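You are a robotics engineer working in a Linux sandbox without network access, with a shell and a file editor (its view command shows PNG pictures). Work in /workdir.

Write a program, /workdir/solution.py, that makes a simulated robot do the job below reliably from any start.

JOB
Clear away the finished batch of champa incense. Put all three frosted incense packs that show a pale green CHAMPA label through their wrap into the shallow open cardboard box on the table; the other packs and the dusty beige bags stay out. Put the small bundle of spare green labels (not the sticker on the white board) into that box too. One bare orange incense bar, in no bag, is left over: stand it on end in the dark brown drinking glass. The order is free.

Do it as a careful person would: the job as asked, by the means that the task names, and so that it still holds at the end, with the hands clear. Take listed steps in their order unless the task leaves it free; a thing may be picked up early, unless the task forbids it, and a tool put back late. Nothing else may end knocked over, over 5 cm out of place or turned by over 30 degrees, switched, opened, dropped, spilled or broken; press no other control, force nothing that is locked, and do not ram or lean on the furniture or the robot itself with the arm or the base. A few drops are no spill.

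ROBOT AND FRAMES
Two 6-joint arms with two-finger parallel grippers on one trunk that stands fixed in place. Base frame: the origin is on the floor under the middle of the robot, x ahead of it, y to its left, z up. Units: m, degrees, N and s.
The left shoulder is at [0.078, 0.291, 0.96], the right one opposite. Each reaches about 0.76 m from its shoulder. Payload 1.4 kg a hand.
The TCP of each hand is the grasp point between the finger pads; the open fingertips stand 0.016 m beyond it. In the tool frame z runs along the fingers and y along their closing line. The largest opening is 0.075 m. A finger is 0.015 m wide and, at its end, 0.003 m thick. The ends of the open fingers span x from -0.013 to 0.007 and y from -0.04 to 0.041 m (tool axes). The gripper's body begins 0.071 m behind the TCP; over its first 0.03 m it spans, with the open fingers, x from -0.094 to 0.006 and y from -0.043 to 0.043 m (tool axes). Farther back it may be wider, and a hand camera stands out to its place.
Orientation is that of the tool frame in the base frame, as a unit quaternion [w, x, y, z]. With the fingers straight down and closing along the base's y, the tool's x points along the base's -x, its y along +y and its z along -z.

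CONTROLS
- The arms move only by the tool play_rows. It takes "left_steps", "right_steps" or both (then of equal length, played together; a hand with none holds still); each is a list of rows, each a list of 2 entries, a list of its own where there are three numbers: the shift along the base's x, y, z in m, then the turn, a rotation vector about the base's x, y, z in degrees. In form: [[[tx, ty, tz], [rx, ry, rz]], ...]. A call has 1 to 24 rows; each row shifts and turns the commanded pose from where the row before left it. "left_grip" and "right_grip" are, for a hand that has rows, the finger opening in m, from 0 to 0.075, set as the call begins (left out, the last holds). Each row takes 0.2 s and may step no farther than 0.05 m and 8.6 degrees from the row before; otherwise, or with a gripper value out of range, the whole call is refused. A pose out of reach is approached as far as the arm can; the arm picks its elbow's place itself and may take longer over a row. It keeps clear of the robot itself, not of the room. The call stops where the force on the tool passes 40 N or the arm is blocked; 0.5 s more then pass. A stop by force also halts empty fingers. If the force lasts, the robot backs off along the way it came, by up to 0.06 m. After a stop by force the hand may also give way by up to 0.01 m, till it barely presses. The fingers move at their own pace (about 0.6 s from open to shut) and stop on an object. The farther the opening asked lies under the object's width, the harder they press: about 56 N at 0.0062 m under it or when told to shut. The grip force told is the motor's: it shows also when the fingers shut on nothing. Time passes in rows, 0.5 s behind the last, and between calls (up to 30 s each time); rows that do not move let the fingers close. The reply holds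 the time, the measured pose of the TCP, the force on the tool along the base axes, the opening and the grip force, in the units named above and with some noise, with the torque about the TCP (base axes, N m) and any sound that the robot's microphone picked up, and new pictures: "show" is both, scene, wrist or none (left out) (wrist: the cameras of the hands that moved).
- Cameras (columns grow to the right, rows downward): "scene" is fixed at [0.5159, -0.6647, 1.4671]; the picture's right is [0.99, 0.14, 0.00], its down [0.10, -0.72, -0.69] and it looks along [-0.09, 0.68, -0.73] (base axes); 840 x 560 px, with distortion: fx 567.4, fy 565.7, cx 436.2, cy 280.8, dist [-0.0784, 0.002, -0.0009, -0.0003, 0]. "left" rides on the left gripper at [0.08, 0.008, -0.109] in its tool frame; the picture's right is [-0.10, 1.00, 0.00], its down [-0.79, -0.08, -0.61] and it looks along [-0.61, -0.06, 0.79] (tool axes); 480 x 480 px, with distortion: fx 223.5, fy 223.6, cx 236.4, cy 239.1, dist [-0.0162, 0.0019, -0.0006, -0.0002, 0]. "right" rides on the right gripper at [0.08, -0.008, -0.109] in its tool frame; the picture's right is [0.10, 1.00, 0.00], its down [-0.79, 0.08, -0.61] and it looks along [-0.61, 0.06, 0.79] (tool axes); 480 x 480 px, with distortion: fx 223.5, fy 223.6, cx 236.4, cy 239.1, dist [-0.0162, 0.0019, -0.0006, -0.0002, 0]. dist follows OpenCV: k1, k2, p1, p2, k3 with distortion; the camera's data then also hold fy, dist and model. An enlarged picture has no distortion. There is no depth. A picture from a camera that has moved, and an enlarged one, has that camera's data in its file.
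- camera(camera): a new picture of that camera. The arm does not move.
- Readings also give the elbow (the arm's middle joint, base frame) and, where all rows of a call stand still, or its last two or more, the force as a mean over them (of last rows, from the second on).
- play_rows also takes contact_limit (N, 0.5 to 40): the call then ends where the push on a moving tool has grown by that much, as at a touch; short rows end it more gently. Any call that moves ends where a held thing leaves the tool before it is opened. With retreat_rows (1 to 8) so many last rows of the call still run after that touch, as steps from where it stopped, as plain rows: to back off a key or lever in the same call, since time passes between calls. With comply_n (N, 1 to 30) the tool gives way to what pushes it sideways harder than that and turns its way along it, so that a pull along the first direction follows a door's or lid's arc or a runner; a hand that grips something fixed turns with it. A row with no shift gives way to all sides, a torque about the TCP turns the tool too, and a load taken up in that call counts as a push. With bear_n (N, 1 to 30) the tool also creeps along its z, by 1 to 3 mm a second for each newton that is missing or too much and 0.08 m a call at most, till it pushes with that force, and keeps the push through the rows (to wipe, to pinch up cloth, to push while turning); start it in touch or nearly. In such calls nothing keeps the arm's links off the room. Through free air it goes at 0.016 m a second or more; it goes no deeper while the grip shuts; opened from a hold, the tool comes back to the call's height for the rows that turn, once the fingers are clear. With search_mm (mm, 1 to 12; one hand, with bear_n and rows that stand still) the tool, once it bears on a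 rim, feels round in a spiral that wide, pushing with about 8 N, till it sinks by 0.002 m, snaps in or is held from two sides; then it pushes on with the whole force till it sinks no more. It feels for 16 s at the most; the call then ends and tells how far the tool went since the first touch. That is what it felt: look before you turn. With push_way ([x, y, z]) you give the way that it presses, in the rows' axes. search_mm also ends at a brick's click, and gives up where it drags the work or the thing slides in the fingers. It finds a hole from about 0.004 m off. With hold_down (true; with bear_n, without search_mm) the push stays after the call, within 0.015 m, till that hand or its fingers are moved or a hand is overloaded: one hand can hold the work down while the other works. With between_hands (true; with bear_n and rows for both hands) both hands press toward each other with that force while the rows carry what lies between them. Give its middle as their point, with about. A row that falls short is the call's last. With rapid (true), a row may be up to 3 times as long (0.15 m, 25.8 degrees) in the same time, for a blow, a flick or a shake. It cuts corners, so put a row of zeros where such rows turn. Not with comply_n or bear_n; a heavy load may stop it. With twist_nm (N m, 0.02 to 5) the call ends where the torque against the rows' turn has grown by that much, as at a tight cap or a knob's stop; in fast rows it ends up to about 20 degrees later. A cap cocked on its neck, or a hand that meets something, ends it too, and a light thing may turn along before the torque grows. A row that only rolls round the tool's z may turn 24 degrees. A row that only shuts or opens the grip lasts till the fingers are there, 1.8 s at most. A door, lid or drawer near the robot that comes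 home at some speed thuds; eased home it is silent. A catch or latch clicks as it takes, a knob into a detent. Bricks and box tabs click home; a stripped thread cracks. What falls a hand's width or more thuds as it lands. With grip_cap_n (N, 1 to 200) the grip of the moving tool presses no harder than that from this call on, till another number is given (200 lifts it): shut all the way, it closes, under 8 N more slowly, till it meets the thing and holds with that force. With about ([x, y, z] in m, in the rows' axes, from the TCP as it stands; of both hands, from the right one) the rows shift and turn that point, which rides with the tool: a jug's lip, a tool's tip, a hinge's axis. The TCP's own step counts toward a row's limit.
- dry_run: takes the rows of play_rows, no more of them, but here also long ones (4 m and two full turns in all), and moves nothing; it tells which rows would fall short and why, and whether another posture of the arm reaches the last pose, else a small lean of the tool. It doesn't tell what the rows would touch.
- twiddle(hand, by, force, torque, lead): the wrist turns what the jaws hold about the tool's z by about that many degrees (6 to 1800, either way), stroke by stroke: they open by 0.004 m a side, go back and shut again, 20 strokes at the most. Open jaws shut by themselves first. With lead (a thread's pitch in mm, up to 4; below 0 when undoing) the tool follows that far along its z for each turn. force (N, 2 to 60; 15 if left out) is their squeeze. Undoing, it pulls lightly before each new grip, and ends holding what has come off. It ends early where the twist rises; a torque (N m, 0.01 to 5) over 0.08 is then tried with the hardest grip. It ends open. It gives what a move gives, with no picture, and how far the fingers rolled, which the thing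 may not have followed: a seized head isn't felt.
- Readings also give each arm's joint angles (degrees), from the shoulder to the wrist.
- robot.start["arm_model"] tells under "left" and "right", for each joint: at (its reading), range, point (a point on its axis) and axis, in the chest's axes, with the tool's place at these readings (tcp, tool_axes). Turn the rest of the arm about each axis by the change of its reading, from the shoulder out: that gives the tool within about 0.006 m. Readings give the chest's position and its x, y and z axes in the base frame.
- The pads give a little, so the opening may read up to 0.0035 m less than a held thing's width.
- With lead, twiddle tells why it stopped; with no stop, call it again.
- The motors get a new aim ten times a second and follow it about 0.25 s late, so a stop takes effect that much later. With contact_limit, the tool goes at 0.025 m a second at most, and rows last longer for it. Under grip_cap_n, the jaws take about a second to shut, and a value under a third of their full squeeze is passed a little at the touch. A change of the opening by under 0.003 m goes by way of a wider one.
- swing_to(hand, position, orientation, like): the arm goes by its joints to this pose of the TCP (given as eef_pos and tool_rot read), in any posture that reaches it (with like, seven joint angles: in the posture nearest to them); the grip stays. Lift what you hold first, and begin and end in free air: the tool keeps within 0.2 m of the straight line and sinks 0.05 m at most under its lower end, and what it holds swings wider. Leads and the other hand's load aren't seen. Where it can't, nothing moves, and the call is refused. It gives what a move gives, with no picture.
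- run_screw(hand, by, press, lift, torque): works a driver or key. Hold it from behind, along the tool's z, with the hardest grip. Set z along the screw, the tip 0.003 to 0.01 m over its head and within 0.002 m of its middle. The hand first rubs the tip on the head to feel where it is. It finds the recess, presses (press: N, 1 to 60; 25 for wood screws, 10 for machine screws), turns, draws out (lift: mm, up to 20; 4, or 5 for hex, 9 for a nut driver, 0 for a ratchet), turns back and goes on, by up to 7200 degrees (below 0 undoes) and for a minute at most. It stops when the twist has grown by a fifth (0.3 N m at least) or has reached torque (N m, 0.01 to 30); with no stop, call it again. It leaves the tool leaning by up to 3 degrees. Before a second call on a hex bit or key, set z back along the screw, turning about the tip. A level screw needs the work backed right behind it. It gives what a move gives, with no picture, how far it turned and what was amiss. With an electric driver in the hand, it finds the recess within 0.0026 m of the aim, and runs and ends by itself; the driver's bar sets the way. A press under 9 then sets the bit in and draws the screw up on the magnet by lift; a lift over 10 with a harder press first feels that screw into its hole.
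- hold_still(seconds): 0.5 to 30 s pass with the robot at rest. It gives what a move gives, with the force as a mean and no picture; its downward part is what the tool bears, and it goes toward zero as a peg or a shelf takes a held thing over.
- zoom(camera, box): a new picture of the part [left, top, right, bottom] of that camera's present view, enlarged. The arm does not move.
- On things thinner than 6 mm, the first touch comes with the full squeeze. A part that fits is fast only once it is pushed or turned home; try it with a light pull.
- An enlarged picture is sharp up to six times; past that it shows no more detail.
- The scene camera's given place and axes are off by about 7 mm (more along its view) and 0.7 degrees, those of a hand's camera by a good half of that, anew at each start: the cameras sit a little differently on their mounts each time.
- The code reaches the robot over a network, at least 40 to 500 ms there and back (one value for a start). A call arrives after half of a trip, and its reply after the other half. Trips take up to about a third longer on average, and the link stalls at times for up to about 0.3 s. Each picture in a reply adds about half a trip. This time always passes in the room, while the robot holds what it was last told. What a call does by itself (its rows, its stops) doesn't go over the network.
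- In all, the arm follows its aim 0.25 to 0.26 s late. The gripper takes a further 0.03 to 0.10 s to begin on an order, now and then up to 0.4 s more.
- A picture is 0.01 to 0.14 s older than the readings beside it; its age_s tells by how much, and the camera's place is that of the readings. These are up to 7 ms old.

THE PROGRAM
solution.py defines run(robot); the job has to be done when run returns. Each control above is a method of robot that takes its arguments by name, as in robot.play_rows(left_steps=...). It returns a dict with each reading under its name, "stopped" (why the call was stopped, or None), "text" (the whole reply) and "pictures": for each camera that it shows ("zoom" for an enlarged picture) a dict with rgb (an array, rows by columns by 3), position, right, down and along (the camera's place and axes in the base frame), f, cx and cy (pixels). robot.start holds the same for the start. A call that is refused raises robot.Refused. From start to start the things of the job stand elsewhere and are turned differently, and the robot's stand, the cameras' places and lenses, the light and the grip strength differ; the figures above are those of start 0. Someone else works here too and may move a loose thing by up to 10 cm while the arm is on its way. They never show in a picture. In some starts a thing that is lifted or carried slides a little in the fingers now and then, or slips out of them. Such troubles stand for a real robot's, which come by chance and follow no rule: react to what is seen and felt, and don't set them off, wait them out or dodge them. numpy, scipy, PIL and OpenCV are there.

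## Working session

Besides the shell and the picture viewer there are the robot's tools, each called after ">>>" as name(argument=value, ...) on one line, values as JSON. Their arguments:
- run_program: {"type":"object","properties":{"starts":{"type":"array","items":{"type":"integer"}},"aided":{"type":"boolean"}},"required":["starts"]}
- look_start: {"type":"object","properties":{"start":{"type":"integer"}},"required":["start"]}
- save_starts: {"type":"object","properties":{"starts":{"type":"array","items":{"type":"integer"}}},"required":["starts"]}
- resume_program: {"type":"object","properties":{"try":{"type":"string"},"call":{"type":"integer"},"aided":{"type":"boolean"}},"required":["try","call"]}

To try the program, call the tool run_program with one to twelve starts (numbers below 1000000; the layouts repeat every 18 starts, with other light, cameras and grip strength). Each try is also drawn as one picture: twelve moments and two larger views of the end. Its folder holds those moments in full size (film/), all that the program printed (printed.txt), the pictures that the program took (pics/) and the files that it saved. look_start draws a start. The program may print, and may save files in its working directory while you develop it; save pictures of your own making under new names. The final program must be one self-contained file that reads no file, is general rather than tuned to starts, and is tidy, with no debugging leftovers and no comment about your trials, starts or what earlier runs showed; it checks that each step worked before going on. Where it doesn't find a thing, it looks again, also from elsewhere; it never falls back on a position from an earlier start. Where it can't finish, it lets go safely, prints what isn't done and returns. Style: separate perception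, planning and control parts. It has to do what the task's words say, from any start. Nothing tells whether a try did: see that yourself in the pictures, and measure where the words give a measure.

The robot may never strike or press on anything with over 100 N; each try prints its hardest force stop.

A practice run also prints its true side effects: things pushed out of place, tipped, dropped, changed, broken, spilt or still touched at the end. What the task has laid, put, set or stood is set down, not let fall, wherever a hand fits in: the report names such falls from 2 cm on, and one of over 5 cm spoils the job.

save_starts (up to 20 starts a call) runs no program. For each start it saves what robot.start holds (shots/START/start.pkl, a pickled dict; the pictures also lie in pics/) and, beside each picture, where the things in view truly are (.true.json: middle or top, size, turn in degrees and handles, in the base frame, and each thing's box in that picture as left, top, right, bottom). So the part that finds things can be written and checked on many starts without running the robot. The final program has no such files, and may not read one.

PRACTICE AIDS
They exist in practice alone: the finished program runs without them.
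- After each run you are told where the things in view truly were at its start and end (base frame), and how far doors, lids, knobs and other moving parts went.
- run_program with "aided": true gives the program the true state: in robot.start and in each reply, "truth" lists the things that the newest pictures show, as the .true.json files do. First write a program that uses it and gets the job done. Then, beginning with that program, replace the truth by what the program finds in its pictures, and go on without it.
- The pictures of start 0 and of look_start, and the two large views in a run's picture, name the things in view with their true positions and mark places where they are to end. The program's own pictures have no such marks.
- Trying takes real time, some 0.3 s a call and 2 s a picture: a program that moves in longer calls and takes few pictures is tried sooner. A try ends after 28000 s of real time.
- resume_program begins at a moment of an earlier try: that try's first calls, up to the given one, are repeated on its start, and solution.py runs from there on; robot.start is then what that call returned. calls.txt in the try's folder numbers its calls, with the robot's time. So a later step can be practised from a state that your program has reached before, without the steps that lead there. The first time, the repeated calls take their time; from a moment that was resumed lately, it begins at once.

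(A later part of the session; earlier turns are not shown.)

```bash
cd /workdir; ls; ls dev | head -150; wc -l src/*; diff -r src dev/src_026 | head -400
```

```text
dev
pics
runs
shots
solution.py
src
start0
base.py
boxset.py
build.py
data.py
e1.py
e2.py
e3.py
e60.py
e61.py
e62.py
e63.py
e64.py
e90.py
e91.py
e92.py
e93.py
e94.py
e95.py
e96.py
ed.py
exp_drag.py
fake.py
final_a.py
final_b.py
final_c.py
final_d.py
final_e.py
firsts.py
flip.py
hand.py
hspy.py
job214.pkl
kin0.py
log.py
mask.py
mont.py
o0.txt
o1.txt
probe.py
rebuild.py
rep.py
replay.py
short.py
slip.py
sol.py
sol_a.py
sol_old.py
solution_008.py
src_008
src_012
src_015
src_019
src_023
src_025
src_026
t1.py
t10.py
t11.py
t12.py
t13.py
t14.py
t15.py
t16.py
t17.py
t18.py
t2.py
t20.py
t21.py
t22.py
t22h.py
t23.py
t24.py
t25.py
t26.py
t27.py
t28.py
t29.py
t3.py
t30.py
t31.py
t32.py
t33.py
t34.py
t35.py
t36.py
t37.py
t38.py
t39.py
t4.py
t40.py
t41.py
t42.py
t5.py
t50.py
t51.py
t52.py
t53.py
t54.py
t55.py
t56.py
t57.py
t58.py
t59.py
t6.py
t60.py
t61.py
t62.py
t63.py
t64.py
t65.py
t66.py
t67.py
t68.py
t7.py
t8.py
t9.py
tr.py
trace.txt
truepose.py
v1.py
v2.py
v3.py
v4.py
v5.py
vis.py
    20 src/00_head.py
   144 src/10_geometry.py
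   292 src/20_views.py
   592 src/30_things.py
   289 src/35_survey.py
   509 src/40_planning.py
   122 src/50_control.py
   339 src/60_job.py
  2307 total
diff -r src/10_geometry.py dev/src_026/10_geometry.py
10d9
< OTHER = {"left": "right", "right": "left"}
diff -r src/30_things.py dev/src_026/30_things.py
443,452d442
< def label_strength(view, pack, holders):
<     """How much greener a label-sized part of a pack's top is than the rest; NaN unless all of it is seen."""
<     position, axes = pack.frame
<     top = position + at_height(Grid((0, 0), (pack.size[0] - 0.04, 0.016), 0.002).places(), pack.size[2]) @ axes.T
<     rgb, seen = view.sample(top, 0.001 / view.pixel_size(pack.centre))
<     seen &= ~screened(top, view.pose()[0], holders)
<     green = (log_colour(rgb[..., 1]) - log_colour(rgb[..., 0])).mean(1)
<     return float(np.convolve(green, np.ones(18) / 18, "valid").max() - np.median(green)) if seen.all() else np.nan
< 
< 
diff -r src/35_survey.py dev/src_026/35_survey.py
264,269d263
<     def label_side(self, pack, on_edge):
<         """How far round its length a fallen pack's label lies from its top."""
<         plain = label_strength(pack.view, pack, (self.scene.box, self.scene.glass)) < 0.025
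<         towards_camera = -np.copysign(np.pi / 2, pack.local(pack.view.pose()[0])[1])
<         return on_edge * towards_camera + plain * np.pi
< 
diff -r src/40_planning.py dev/src_026/40_planning.py
34d33
< RUN_UP = 0.08                                                          # length of those of a handover
49,52d47
< def drawn_back(pose, distance):
<     return pose[0] - distance * pose[1][..., 2], pose[1]
< 
< 
201,219d195
< def second_grasps(action, roll):
<     """Ways for the other hand to pinch a held pack, from the side that is this far round it from its top.
< 
<     Gives the tool's poses in the frame of the rolled pack and in that of the held one, and their costs.
<     In the second the fingers reach further, since neither hand knows quite where the other is.
<     """
<     offset, heading, pitch = table_of(np.arange(-0.06, 0.061, 0.015), (0, np.pi), np.arange(-20, 46, 5))
<     poses = finger_poses(np.outer(offset, (1, 0)), heading, pitch * DEG)
<     _, width, height = action.thing.size
<     middle = UP * (np.abs(unit(roll)) @ (height, width)) / 2
<     takes = compose((middle, turn([roll, 0, 0])), raised(poses, -height / 2 - 0.009))
<     apart = np.linalg.norm(hand_points(takes, MAX_OPENING)[:, :, None]
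<                            - hand_points(action.grasp, action.width), axis=-1)
<     gap = (apart - HAND_SHAPE[:, 3:4] - HAND_SHAPE[:, 3]).min((1, 2))
<     costs = (np.maximum(0.06 - gap, 0) / 0.02) ** 3 + (offset / 0.08) ** 4 + (pitch / 70) ** 2
<     keep = costs < costs.min() + 2
<     return pick_out(poses, keep), pick_out(takes, keep), costs[keep]
< 
< 
326,349d301
< 
<     def handover(self, action, roll):
<         """Both tools' poses for passing a held pack on so that it is rolled over, and the carry that follows."""
<         room, random, taker = Room(self.scene, action.thing), np.random.default_rng(0), OTHER[action.hand]
<         grasps, takes, grasp_costs = second_grasps(action, roll)
<         frames = (random.uniform((0.28, -0.1, 0.88), (0.55, 0.15, 1.05), (20000, 3)),
<                   Rotation.from_quat(random.normal(size=(20000, 4))).as_matrix())
< 
<         def reaching(hand, poses):
<             wrists = poses[0] + poses[1] @ WRIST_IN_TOOL
<             crossing = np.maximum(0.1 - SIDE[hand] * (wrists - poses[0])[..., 1], 0)
<             return (np.maximum(*(self._standing(room, hand, drawn_back(poses, back), MAX_OPENING, 0.0)
<                                  for back in (0.0, RUN_UP))) + (crossing / 0.04) ** 2 + poses[1][..., 2, 2])
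< 
<         costs = reaching(action.hand, compose(frames, action.grasp)) + 3 * frames[0][:, 2]
<         costs += room.price(room.gaps(outlines(frames, action.thing.size)).min(1) - 0.03)
<         keep = np.argsort(costs)[:800]
<         frames = pick_out(frames, keep)
<         poses = compose(pick_out(frames, np.s_[:, None]), takes)
<         costs = costs[keep, None] + grasp_costs + reaching(taker, poses)
<         frame, grasp = np.unravel_index(costs.argmin(), costs.shape)
<         taken = replace(action, hand=taker, grasp=pick_out(grasps, grasp), width=action.thing.size[1], hover=0.0)
<         onward = self.new_goal(taken, ("shift",)) if costs.min() < WORST_COST / 2 else None
<         return onward and (compose(pick_out(frames, frame), action.grasp), pick_out(poses, (frame, grasp)), onward)
diff -r src/60_job.py dev/src_026/60_job.py
8c8
<     MOST_ACTIONS, MOST_SETBACKS, MOST_HANDOVERS = 36, 12, 4
---
>     MOST_ACTIONS, MOST_SETBACKS = 36, 12
23,24d22
<         self.handovers = 0
<         self.hand = None                     # the one that is at work; the other is parked
98d95
<         load = held_points(self.held) if self.held and self.held.hand == hand else None
100c97
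<                            opening or self.body.width(hand), load)
---
>                            opening or self.body.width(hand), self.held and held_points(self.held))
117c114
<         self.hand, thing = action.hand, action.thing
---
>         hand, thing = action.hand, action.thing
124,125c121
<                 self.turn_label_up()
<                 self.carry(self.hand)
---
>                 self.carry(hand)
128c124
<             self.back_off(self.hand)
---
>             self.back_off(hand)
131c127
<         reply = self.park(self.hand)
---
>         reply = self.park(hand)
199,234d194
< 
<     def turn_label_up(self):
<         """If what is held is a pack that fell on its side or its face, the other hand takes it the right way up."""
<         thing, planner = self.held.thing, self.planner()
<         if thing.kind == "pack" and thing.fallen and self.handovers < self.MOST_HANDOVERS:
<             roll = self.eyes.label_side(thing, self.body.width(self.hand) < self.GRIP_WIDTHS["pack"][0])
<             plan = planner.handover(self.held, roll) if roll else None
<             if plan:
<                 self.handovers += 1
<                 self.hand_over(*plan)
< 
<     def hand_over(self, giving, taking, onward):
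<         """Bring the hands together at these poses; the taker goes on with the action `onward`."""
<         giver, taker, (least, most) = self.hand, onward.hand, self.GRIP_WIDTHS["pack"]
<         self.aim = taker, taking
<         self.body.rise(giver, self.held.hover)
<         self.travel(giver, drawn_back(giving, RUN_UP), None, "none")
<         self.check_held()
<         try:
<             self.travel(taker, drawn_back(taking, RUN_UP), MAX_OPENING, "none")
<             self.body.slide(giver, giving)
<             self.body.slide(taker, taking)
<             if not least < self.body.grip(taker, 0.0) < most:
<                 raise Trouble("the other hand has not closed on it")
<             self.hand, self.held = taker, onward
<         finally:
<             self.part_hands()
< 
<     def part_hands(self):
<         spare = OTHER[self.hand]
<         with contextlib.suppress(Trouble):
<             self.body.grip(spare, MAX_OPENING)
<         for hand in (spare, self.hand):
<             with contextlib.suppress(Trouble):
<                 self.body.move(hand, drawn_back(self.body.pose(hand), RUN_UP), pace=0.45)
<         self.park(spare)
```

```bash
cd /workdir; cp dev/final_e.py solution.py; cat src/60_job.py; cat src/35_survey.py
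```

```text
# ======================================================================================
# The job
# ======================================================================================

class Job:
    """Looks, does the best next action, and looks again, until all is done."""

    MOST_ACTIONS, MOST_SETBACKS, MOST_HANDOVERS = 36, 12, 4
    PARK = (0.24, 0.44, 1.0)                 # the left hand's; the right one's is opposite
    # The tools' forward lean and their places for the pictures that the cameras are calibrated by.
    FIRST_LOOKS = ((0.0, {"left": (0.43, 0.16, 0.94), "right": (0.35, -0.2, 0.96)}),
                   (20 * DEG, {"left": (0.46, 0.34, 0.95), "right": (0.46, -0.03, 0.95)}))
    LOOKOUTS = ((0.45, 0.1), (0.42, -0.2), (0.62, -0.05), (0.55, 0.25), (0.35, 0.25), (0.3, 0.0), (0.55, -0.35))
    LAST_LOOK = 0.03                         # how high over its grasp a hand takes its last picture
    GRIP_WIDTHS = {"bar": (LEAST_GRIP, 0.02), "pack": (0.026, 0.048), "bundle": (0.026, 0.054)}

    def __init__(self, robot):
        self.eyes = Eyes(robot)
        self.body = Body(robot)
        self.setbacks = []
        self.aim = None                      # the hand and the pose that the present step is about
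        self.unconfirmed = []
        self.handovers = 0
        self.hand = None                     # the one that is at work; the other is parked
        self.held = None                     # the action whose thing is in a hand
        self.done = None                     # the action that has just been carried through

    @property
    def scene(self):
        return self.eyes.scene

    def work(self):
        self.get_bearings()
        lookouts = list(self.LOOKOUTS)
        for _ in range(self.MOST_ACTIONS):
            if not self.undone() or len(self.setbacks) >= self.MOST_SETBACKS:
                return
            action = self.planner().next_action() if self.scene.box and self.scene.glass else None
            if action:
                self.attempt(action)
                lookouts = list(self.LOOKOUTS)
            elif lookouts:
                self.scene.loose = [thing for thing in self.scene.loose if thing.view.camera != "scene"]
                self.look_at(lookouts.pop(0))
            else:
                return

    def undone(self):
        return [kind for kind in COUNTS if self.scene is None or self.scene.to_do(kind)]

    def planner(self):
        return Planner(self.scene, self.eyes.errors, self.setbacks)

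    def note(self, trouble):
        print(f"Another try is needed: {trouble}.")
        self.setbacks.append(self.aim)

    # ---- looking ----

    def get_bearings(self):
        """Calibrate the cameras against each other and take stock of the table."""
        views = [self.eyes.view(self.body.reply, hand) for hand in HANDS]
        for pitch, places in self.FIRST_LOOKS:
            reply = self.move_both({h: (np.array(places[h]), tool_axes(0.0, pitch)) for h in HANDS}, "wrist")
            views += [self.eyes.view(reply, hand) for hand in HANDS]
        reply = self.move_both({hand: self.park_pose(hand) for hand in HANDS}, "scene")
        self.eyes.calibrate(reply, views)
        self.eyes.survey(reply, views[::-1])

    def look_at(self, place):
        """Take stock again, with a hand's picture of a place besides."""
        hand, pose = self.planner().lookout(np.asarray(place))
        view = self.eyes.located(self.travel(hand, pose, MAX_OPENING, "wrist"), hand)
        self.eyes.survey(self.park(hand), [view])

    def locate_hand(self, reply, hand):
        view = self.eyes.located(reply, hand, held_points(self.held) if self.held else None)
        self.body.offsets[hand] = view.error
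        return view

    def holders_moved(self, view):
        before = self.scene.box, self.scene.glass
        self.eyes.find_holders([view])
        return any(np.abs(old.corners() - new.corners()).max() > 0.012
                   for old, new in zip(before, (self.scene.box, self.scene.glass)))

    # ---- moving ----

    def move_both(self, poses, show):
        """Take both hands, high over everything, to their poses."""
        return self.body.follow({hand: between(self.body.joints(hand), arm_joints(hand, *pose), 30)
                                 for hand, pose in poses.items()}, show=show)

    def travel(self, hand, pose, opening, show):
        """Go through the air to a pose; the fingers go to the opening, if one is given."""
        self.body.offsets[hand] = self.eyes.errors[hand]
        room = Room(self.scene, self.held and self.held.thing)
        load = held_points(self.held) if self.held and self.held.hand == hand else None
        route = find_route(room, hand, self.body.joints(hand), arm_joints(hand, *pose), self.body.offsets[hand],
                           opening or self.body.width(hand), load)
        return self.body.follow({hand: route}, {hand: opening} if opening else {}, show)

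    def park_pose(self, hand):
        return np.array(self.PARK) * [1, SIDE[hand], 1], tool_axes(0.0, 15 * DEG)

    def park(self, hand):
        try:
            return self.travel(hand, self.park_pose(hand), None, "scene")
        except Trouble:
            self.body.rise(hand, 0.08)
            return self.travel(hand, self.park_pose(hand), None, "scene")

    # ---- actions ----

    def attempt(self, action):
        """Do an action, get the arm out of the way, and see what has come of it."""
        self.hand, thing = action.hand, action.thing
        self.done, moved, to_do = None, False, self.scene.to_do(thing.kind)
        try:
            pose = self.approach(action)
            (self.push if action.kind == "push" else self.pick)(action, pose)
            moved = True
            if self.held:
                self.turn_label_up()
                self.carry(self.hand)
        except Trouble as trouble:
            self.note(trouble)
            self.back_off(self.hand)
        if moved or thing.view.camera != "scene" or thing in self.scene.misses:
            self.scene.loose.remove(thing)
        reply = self.park(self.hand)
        self.scene.expected.pop(thing.kind, None)
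        if self.done and self.done.kind == "put":
            self.check_placed(self.done, self.eyes.view(reply, "scene"))
        elif self.done:
            self.scene.expected[thing.kind] = self.done.outcome
        slipped = thing if self.scene.dropped.get(thing.kind) is thing else None
        self.eyes.survey(reply, slipped=slipped)
        if moved and action.kind == "push" and any(np.linalg.norm(other.centre - thing.centre) < 0.01
                                                   for other in self.scene.loose):
            self.note("the push has not moved it")
        away = self.scene.box.centre - self.scene.viewpoint[:2]
        for distance in (0.14, -0.04):
            if slipped and thing.kind in self.scene.unseen():
                self.look_at(self.scene.box.centre + distance * away / np.linalg.norm(away))
        if slipped and self.scene.to_do(thing.kind) < to_do:
            print(f"The {thing.kind} has slipped into its place; it was not set down.")

    def approach(self, action):
        """Go close above the thing and look again; gives the tool's pose for where it truly lies."""
        hand, thing = action.hand, action.thing
        pose = compose(thing.frame, action.grasp)
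        self.aim = hand, pose
        reply = self.travel(hand, raised(pose, action.hover), action.opening, "both")
        self.scene.clutter.clear([self.locate_hand(reply, hand)], self.scene.things())
        if self.holders_moved(self.eyes.view(reply, "scene")):
            raise Trouble("the box or the glass has been moved")
        reply = self.body.move(hand, raised(pose, self.LAST_LOOK), show="both")
        close = self.eyes.view(reply, hand)
        close.error = self.body.offsets[hand]
        unmoved = any(np.linalg.norm(thing.centre - centre) < 0.006 for centre in self.unconfirmed)
        found = self.eyes.confirm(thing, close, self.eyes.view(reply, "scene"), unmoved)
        if found is None:
            self.unconfirmed.append(thing.centre)
            raise Trouble("it is not where it was seen")
        return compose(found.frame, action.grasp)

    def push(self, action, start):
        hand = action.hand
        if self.body.touch_down(hand, start, 0.012) > 0.011:
            raise Trouble("the fingers have not got down behind it")
        end = start[0] + action.goal[0] - action.thing.frame[0]
        self.body.slide(hand, (at_height(end, self.body.pose(hand)[0][2]), start[1]))
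        self.body.rise(hand, action.hover)
        self.done = action

    def pick(self, action, pose):
        hand, thing = action.hand, action.thing
        least, most = (LEAST_GRIP, 0.056) if thing.fallen else self.GRIP_WIDTHS[thing.kind]
        height = self.body.touch_down(hand, pose, 0.005 if thing.foot > BOX_FLOOR else 0.014)
        if height > 0.013:
            raise Trouble("the fingers have not got down beside it")
        if not least < self.body.grip(hand, 0.0) < most:
            self.body.grip(hand, action.opening)
            if thing.fallen:
                self.scene.misses.append(thing)
            raise Trouble("the fingers have not closed on it")
        self.held = replace(action, grasp=raised(action.grasp, max(height - 0.003, 0.0)))

    def still_holds(self):
        if self.held and self.body.width(self.held.hand) < LEAST_GRIP:
            self.scene.dropped[self.held.thing.kind] = self.held.thing
            self.held = None
        return bool(self.held)

    def check_held(self):
        if not self.still_holds():
            raise Trouble("it has slipped from the fingers")

    def turn_label_up(self):
        """If what is held is a pack that fell on its side or its face, the other hand takes it the right way up."""
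        thing, planner = self.held.thing, self.planner()
        if thing.kind == "pack" and thing.fallen and self.handovers < self.MOST_HANDOVERS:
            roll = self.eyes.label_side(thing, self.body.width(self.hand) < self.GRIP_WIDTHS["pack"][0])
            plan = planner.handover(self.held, roll) if roll else None
            if plan:
                self.handovers += 1
                self.hand_over(*plan)

    def hand_over(self, giving, taking, onward):
        """Bring the hands together at these poses; the taker goes on with the action `onward`."""
        giver, taker, (least, most) = self.hand, onward.hand, self.GRIP_WIDTHS["pack"]
        self.aim = taker, taking
        self.body.rise(giver, self.held.hover)
        self.travel(giver, drawn_back(giving, RUN_UP), None, "none")
        self.check_held()
        try:
            self.travel(taker, drawn_back(taking, RUN_UP), MAX_OPENING, "none")
            self.body.slide(giver, giving)
            self.body.slide(taker, taking)
            if not least < self.body.grip(taker, 0.0) < most:
                raise Trouble("the other hand has not closed on it")
            self.hand, self.held = taker, onward
        finally:
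            self.part_hands()

    def part_hands(self):
        spare = OTHER[self.hand]
        with contextlib.suppress(Trouble):
            self.body.grip(spare, MAX_OPENING)
        for hand in (spare, self.hand):
            with contextlib.suppress(Trouble):
                self.body.move(hand, drawn_back(self.body.pose(hand), RUN_UP), pace=0.45)
        self.park(spare)

    def carry(self, hand):
        """Lift the held thing and set it down at its goal."""
        self.body.rise(hand, self.held.hover)
        for _ in range(3):
            self.check_held()
            action = self.held
            where = "table" if action.kind == "shift" else "glass" if action.thing.kind == "bar" else "box"
            pose = compose(action.goal, action.grasp)
            self.aim = hand, pose
            reply = self.travel(hand, raised(pose, HOVER[where]), None, "both")
            self.check_held()
            whole = self.eyes.view(reply, "scene")
            if not self.holders_moved(whole):
                break
            self.held = self.planner().new_goal(action, (action.kind, "shift")) or action
        else:
            raise Trouble("its place keeps changing")
        if where == "glass":
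            pose = self.aim_bar(action, pose, whole)
        else:
            self.locate_hand(reply, hand)
        self.set_down(hand, pose, where)
        self.done = action

    def aim_bar(self, action, pose, view):
        """Bring the hanging bar's foot over the middle of the glass; gives the corrected goal of the tool."""
        hand, (length, _, height) = action.hand, action.thing.size
        ends = (np.array([(-length, 0, height), (length, 0, height)]) / 2 - action.grasp[0]) @ action.grasp[1]
        ends = ends[np.argsort(ends @ pose[1][2])]
        for above in (0.155, None):
            position, axes = self.body.pose(hand)
            error = self.eyes.bar_foot_error(view, *(position + ends @ axes.T))
            if error is None:
                raise Trouble("its foot is not seen over the glass")
            corrected = pose[0] - error, pose[1]
            if above:
                view = self.eyes.view(self.body.move(hand, raised(corrected, above), show="scene"), "scene")
        return corrected

    def set_down(self, hand, pose, where):
        expected = 0.0 if where == "glass" else self.held.goal[0][2] - TABLE_Z
        height = self.body.touch_down(hand, pose, expected + 0.022)
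        self.check_held()
        if expected + height > (0.03 if where == "table" else 0.052):
            raise Trouble("something is in the way where it should go")
        self.let_go(hand, 0.014 if where == "glass" else RELEASE_SLACK)
        self.body.rise(hand, min(HOVER[where], 0.1))

    def let_go(self, hand, slack):
        self.body.relax(hand)
        self.body.grip(hand, min(self.body.width(hand) + 0.002 + 2 * slack, MAX_OPENING))
        self.held = None

    def back_off(self, hand):
        """After trouble: rise clear of everything, and lay what is still held down on the table."""
        for _ in range(3):
            try:
                position, axes = self.body.pose(hand)
                held = held_points(self.held) if self.still_holds() else [(0, 0, FINGER_TIP)]
                clear = HOVER["glass" if self.held and self.held.thing.kind == "bar" else "box"]
                self.body.rise(hand, max(TABLE_Z + clear - (position + held @ axes.T)[:, 2].min(), 0.0))
                if self.held:
                    spare = self.planner().new_goal(self.held, ("shift", "put")) or self.held
                    self.held = replace(spare, hover=0.0)
                    self.carry(hand)
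                return
            except Trouble as trouble:
                if self.held:
                    self.note(trouble)
        self.put_down_here()

    def put_down_here(self):
        """The last resort: lower what is held until it rests on something, and let go."""
        if self.still_holds():
< truncated lines 310-354 >
...he box
    bar_stands: bool = False
    expected: dict = field(default_factory=dict)     # for each kind where the last action has left one on the table
    dropped: dict = field(default_factory=dict)      # for each kind the last thing that has slipped from the fingers
    misses: list = field(default_factory=list)       # outlines of dropped things at which the fingers found nothing

    @property
    def area(self):
        return self.edge + 0.01, 0.8, -0.55, 0.42

    @property
    def viewpoint(self):
        return self.overview.pose()[0]

    def to_do(self, kind):
        """How many things of a kind are not yet where they belong."""
        done = sum(thing.kind == kind for thing in self.boxed) + (kind == "bar" and self.bar_stands)
        return COUNTS[kind] - done

    def unseen(self):
        """The kinds of things that are needed and have not been found."""
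        lost = [kind for kind in COUNTS if sum(thing.kind == kind for thing in self.loose) < self.to_do(kind)]
        return lost + [kind for kind in ("box", "glass") if getattr(self, kind) is None]

    def things(self):
        return [thing for thing in (self.box, self.glass, *self.bowls, *self.loose) if thing]

    def is_home(self, thing):
        """Whether a pack or the bundle lies in the box, under its rim."""
        box = self.box
        return thing.kind != "bar" and box is not None and box.outside(thing.centre) < 0 and thing.top < box.top

    def behind_holders(self, places):
        """Whether the box or the glass hides places on the table from the scene camera."""
        holders = [holder for holder in (self.box, self.glass) if holder]
        return screened(at_height(places, TABLE_Z + 0.01), self.viewpoint, holders)

    def out_of_sight(self, places):
        """Whether the overview fails to show places on the table, for any reason."""
        return self.behind_holders(places) | ~self.overview.shows(at_height(places, TABLE_Z + 0.01))

    def unexplained(self, places):
        """Whether places are on the table and nothing is known to lie there."""
        free = (places[..., 0] > self.edge) & (self.behind_holders(places) | ~self.clutter.taken_at(places))
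        return np.all([free] + [thing.outside(places) > 0 for thing in self.bowls + self.loose + self.boxed], 0)

    def ground(self):
        """A function that tells for places how high whatever lies or stands there reaches."""
        grid = self.clutter.grid
        places, within_box = grid.places(), -self.box.outside(grid.places())
        heights = TABLE_Z + SIZES["pack"][2] * (self.clutter.taken & ~self.behind_holders(places))
        heights = np.select([within_box > BOX_WALL, within_box > 0], [BOX_FLOOR, self.box.top], heights)
        for thing in self.bowls + self.loose + self.boxed:
            heights = np.maximum(heights, thing.top * (thing.outside(places) < 0))
        return lambda at: ndimage.map_coordinates(heights, np.moveaxis(grid.cell(at), -1, 0), order=0, mode="nearest")


COUNTS = {"bar": 1, "pack": 3, "bundle": 1}


def turned_like(thing, earlier):
    """The same pose, with the one of its two headings that is nearer to the earlier one."""
    return replace(thing, heading=earlier.heading + wrap(thing.heading - earlier.heading, np.pi))


class Eyes:
    """Takes and reads the pictures."""

    def __init__(self, robot):
        self.robot = robot
        self.registration = Registration()
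        self.errors = self.registration.errors
        self.scene = None
        self.reply, self.close_ups = robot.start, []
        self.freshest = dict.fromkeys(CAMERAS, -1.0)         # the highest freshness of a pack so far

    def view(self, reply, camera):
        if camera == "scene":
            self.reply, self.close_ups = reply, []
        return View(reply["pictures"][camera], camera, self.errors[camera], reply)

    def calibrate(self, reply, hand_views):
        overview = self.view(reply, "scene")
        self.registration.calibrate(overview, hand_views)
        edge = find_table_edge([overview, *hand_views])
        self.scene = Scene(edge, Clutter(edge), overview)

    def located(self, reply, hand, held=None):
        """A hand's picture with its true pose; `held` are tool-frame points of a thing in that hand."""
        view = self.view(reply, hand)
        if held is not None:
            view.hide(view.tool[0] + held @ view.tool[1].T, 20, np.zeros(6))
        self.registration.locate(self.scene.overview, view)
        return view

    def close_up(self, view, points):
        """An enlarged part of the newest scene picture that shows these points."""
        if view.camera != "scene":
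            return view
        for close in self.close_ups:
            pixels = close.project(points)
            if (pixels > 0).all() and (pixels < close.pixels.shape[1::-1]).all():
                return close
        pixels, whole = view.project(points), np.array(view.pixels.shape[1::-1])
        size = whole * np.clip((1.5 * np.ptp(pixels, axis=0) / whole).max(), 0.25, 1)
        corner = np.clip((pixels.min(0) + pixels.max(0) - size) / 2, 0, whole - size)
        zoom = self.robot.zoom(camera="scene", box=[int(v) for v in (*corner, *(corner + size))])
        self.close_ups.append(View(zoom["pictures"]["zoom"], "scene", view.error, self.reply))
        return self.close_ups[-1]

    def survey(self, reply, hand_views=(), slipped=None):
        """Take stock in a scene picture with the arms out of the way, and in hand pictures.

        What looks as it did is kept, and the rest is sought all over the table.
        """
        scene, overview = self.scene, self.view(reply, "scene")
        before, scene.overview = scene.overview, overview
        views = [overview, *hand_views]
        self.find_holders(views)
        self._find_bowls(views)
        if slipped:
            self._find_slipped(slipped, arrivals(before, overview, slipped))
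        alike = {thing: likeness(thing.view, overview, thing) if thing.view.camera == "scene" else 1.0
                 for thing in scene.loose}
        scene.loose = [thing for thing, value in alike.items() if value > 0.95]
        doubtful = [thing for thing, value in alike.items() if 0.65 < value <= 0.95]
        for kind in ("pack", "bar", "bundle"):
            for view in views:
                if kind in scene.unseen():
                    self._add(self._find(view, kind))
        self._add(doubtful)
        for view in hand_views:
            self._freshness(view, [thing for thing in scene.loose if thing.kind == "pack" and not thing.fallen])
        for thing, view in itertools.product(scene.dropped.values(), views):
            if thing.kind != "bar" and thing.kind in scene.unseen():
                self._add(self._find_fallen(thing, view, paleness(view), scene.unexplained, 0.45))
        scene.clutter.update(overview, hand_views, scene.things())

    def find_holders(self, views):
        """Find the box and the glass; what lies in the box goes with it."""
        scene, area = self.scene, (self.scene.edge, 0.8, -0.45, 0.4)
        old, box, glass = scene.box, None, None
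        for view in views:
            box = box or (old and refit(view, old)) or find_box(view, area)
            near = find_rings(view, "glass", around(scene.glass.centre, 0.012), 0.45) if scene.glass else []
            glass = glass or (near[0] if near else find_glass(view, area))
        if old and box:
            box = turned_like(box, old)
            scene.boxed = [replace(t, centre=box.centre + old.local(t.centre) @ box.axes,
                                   heading=t.heading + box.heading - old.heading) for t in scene.boxed]
        scene.box, scene.glass = box or old, glass or scene.glass

    def _find_bowls(self, views):
        """Find the low round things; the rim and the foot of the glass look like them too."""
        scene = self.scene
        for view in views if scene.glass else ():
            origin = view.pose()[0]
            above = origin[2] - TABLE_Z - np.array([SIZES["bowl"][2], SIZES["glass"][2]])
            mimics = scene.glass.centre, origin[:2] + (scene.glass.centre - origin[:2]) * above[0] / above[1]
            for bowl in find_rings(view, "bowl", scene.area, 0.58):
                others = [b for b in scene.bowls if np.linalg.norm(b.centre - bowl.centre) > 0.13]
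                apart = np.linalg.norm(bowl.centre - mimics, axis=1).min() > 0.06
                if apart and (view is scene.overview or len(others) == len(scene.bowls) < 2):
                    scene.bowls = others + [bowl]

    def _find_slipped(self, thing, news):
        """Find what has just slipped from the fingers by what is new in the scene picture."""
        scene = self.scene
        if thing.kind == "bar":
            mouth = replace(scene.glass, foot=scene.glass.top - 0.02, size=(0.06, 0.06, 0.06))
            filled = news.pixels[news.covered(block_points(mouth), 1), 0].mean() > 0.05 * 255
            scene.bar_stands = bool(filled) and self.bar_is_in_glass(scene.overview)
        found = self._find_fallen(thing, scene.overview, news, lambda places: places[..., 0] > scene.edge, 0.3)
        scene.boxed += filter(scene.is_home, found)
        self._add(found)

    def _find_fallen(self, thing, view, marked, wanted, least):
        found = find_fallen(marked, thing, self.scene.ground(), (self.scene.box, self.scene.glass), wanted)
        return [replace(found, view=view, fallen=True)] if found and found.score > least else []

    def _add(self, things):
        for thing in things:
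            if thing.kind in self.scene.unseen() and self._is_new(thing):
                self.scene.loose.append(thing)

    def _is_new(self, thing):
        """Whether this is a thing to fetch and no part of a known one; only what was dropped may lie on that."""
        scene = self.scene
        known = any(other.kind == thing.kind and overlap(thing, other) and thing.foot < other.top - 0.005
                    for other in scene.loose)
        phantom = thing.fallen and sum(overlap(thing, miss) for miss in scene.misses) >= 2
        if known or phantom or scene.is_home(thing):
            return False
        return thing.kind in scene.dropped or all(
            other.outside(thing.centre) > 0 for other in scene.things() if other is not scene.glass)

    def _find(self, view, kind):
        """The things of a kind that a view shows and that are not yet known, likeliest first."""
        rough = [thing for thing in search(view, kind, self.scene.area, 12)
                 if thing.score > 0.7 * MODELS[kind].least and self._is_new(thing)]
        rough = self._fresh(view, rough)[:5] if kind == "pack" else rough[:2]
        found = [refit(self.close_up(view, block_points(t, 0.025)), self._settled(t)) for t in rough]
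        found = distinct([replace(t, view=view) for t in found if t and self._is_sure(t)])
        return sorted(found, key=lambda t: t.foot)

    def _is_sure(self, thing):
        """Whether a match is good enough; a weaker one will do where such a thing has just been left."""
        expected = self.scene.expected.get(thing.kind)
        return thing.score > MODELS[thing.kind].sure or (expected is not None and overlap(thing, expected))

    def _settled(self, thing):
        box = self.scene.box
        return replace(thing, foot=BOX_FLOOR if box and box.outside(thing.centre) < 0 else TABLE_Z)

    def _freshness(self, view, packs):
        """Each pack's freshness less the highest that this camera has seen."""
        values = [pack_freshness(view, pack) for pack in packs]
        likely = [value for value, pack in zip(values, packs) if pack.score > 0.5]
        self.freshest[view.camera] = max([self.freshest[view.camera], *likely])
        return np.array(values) - self.freshest[view.camera]

    def _fresh(self, view, packs):
        """Those that are not dusty bags with a greenish stain, in this view or in the scene camera's."""
        scene = self.scene
        return [pack for pack, freshness in zip(packs, self._freshness(view, packs)) if freshness > -0.15 and (
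            view is scene.overview or scene.out_of_sight(pack.spine()).any()
            or pack_freshness(scene.overview, pack) > self.freshest["scene"] - 0.15)]

    def confirm(self, thing, close, whole, unmoved):
        """The exact pose of a thing that a hand hovers over, or None if it is no longer there.

        If it is known to be `unmoved`, a large difference is the hand's own and is made up for.
        The flatter the hand's camera looks along a way, the less it is trusted that way.
        """
        found = refit(close, thing, 0.03)
        if found and found.score > 0.6 * thing.score:
            along, across = thing.local(found.centre)
            clear = found.score > 0.9 * thing.score and not thing.fallen
            if abs(along) < 0.016 and abs(across) < 0.012 or clear and unmoved:
                origin = close.pose()[0]
                slant = np.maximum((thing.local(origin) / (origin[2] - thing.top)) ** 2, 1)
                shift = np.array([along if thing.kind == "bundle" else along / 2, across]) / slant
                swing = np.clip(wrap(found.heading - thing.heading, np.pi), -5 * DEG, 5 * DEG)
                return replace(thing, centre=thing.centre + shift @ thing.axes, heading=thing.heading + swing)
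            if clear:
                return None
        alike = max(likeness(thing.view, close, thing, 0.006), likeness(thing.view, whole, thing) - 0.2)
        return thing if unmoved or alike > 0.45 else None

    def label_side(self, pack, on_edge):
        """How far round its length a fallen pack's label lies from its top."""
        plain = label_strength(pack.view, pack, (self.scene.box, self.scene.glass)) < 0.025
        towards_camera = -np.copysign(np.pi / 2, pack.local(pack.view.pose()[0])[1])
        return on_edge * towards_camera + plain * np.pi

    def leans_on_rim(self, pack, view):
        """Whether a pack that was carried off since the overview now lies with an end on the box's rim."""
        scene = self.scene
        if covered_rim(view, scene.box) < covered_rim(scene.overview, scene.box) + 0.02:
            return False
        news = arrivals(scene.overview, view, pack)
        found = self._find_fallen(pack, view, news, lambda places: scene.box.outside(places) < 0, 0.3)
        return not all(map(scene.is_home, found))

    def bar_foot_error(self, view, foot, top):
        """The true place of a hanging bar's foot less the expected one, or None if it is not seen."""
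        points = np.array([foot, top])[:, None] + 0.045 * np.vstack([np.eye(3), -np.eye(3)])
        shift, score = find_bar_foot(self.close_up(view, points.reshape(-1, 3)), foot, top)
        return shift if score > 0.3 else None

    def bar_is_in_glass(self, view):
        tall = replace(self.scene.glass, size=(0.1, 0.1, 0.18))
        return bar_in_glass(self.close_up(view, block_points(tall)), self.scene.glass) > 0.3
```

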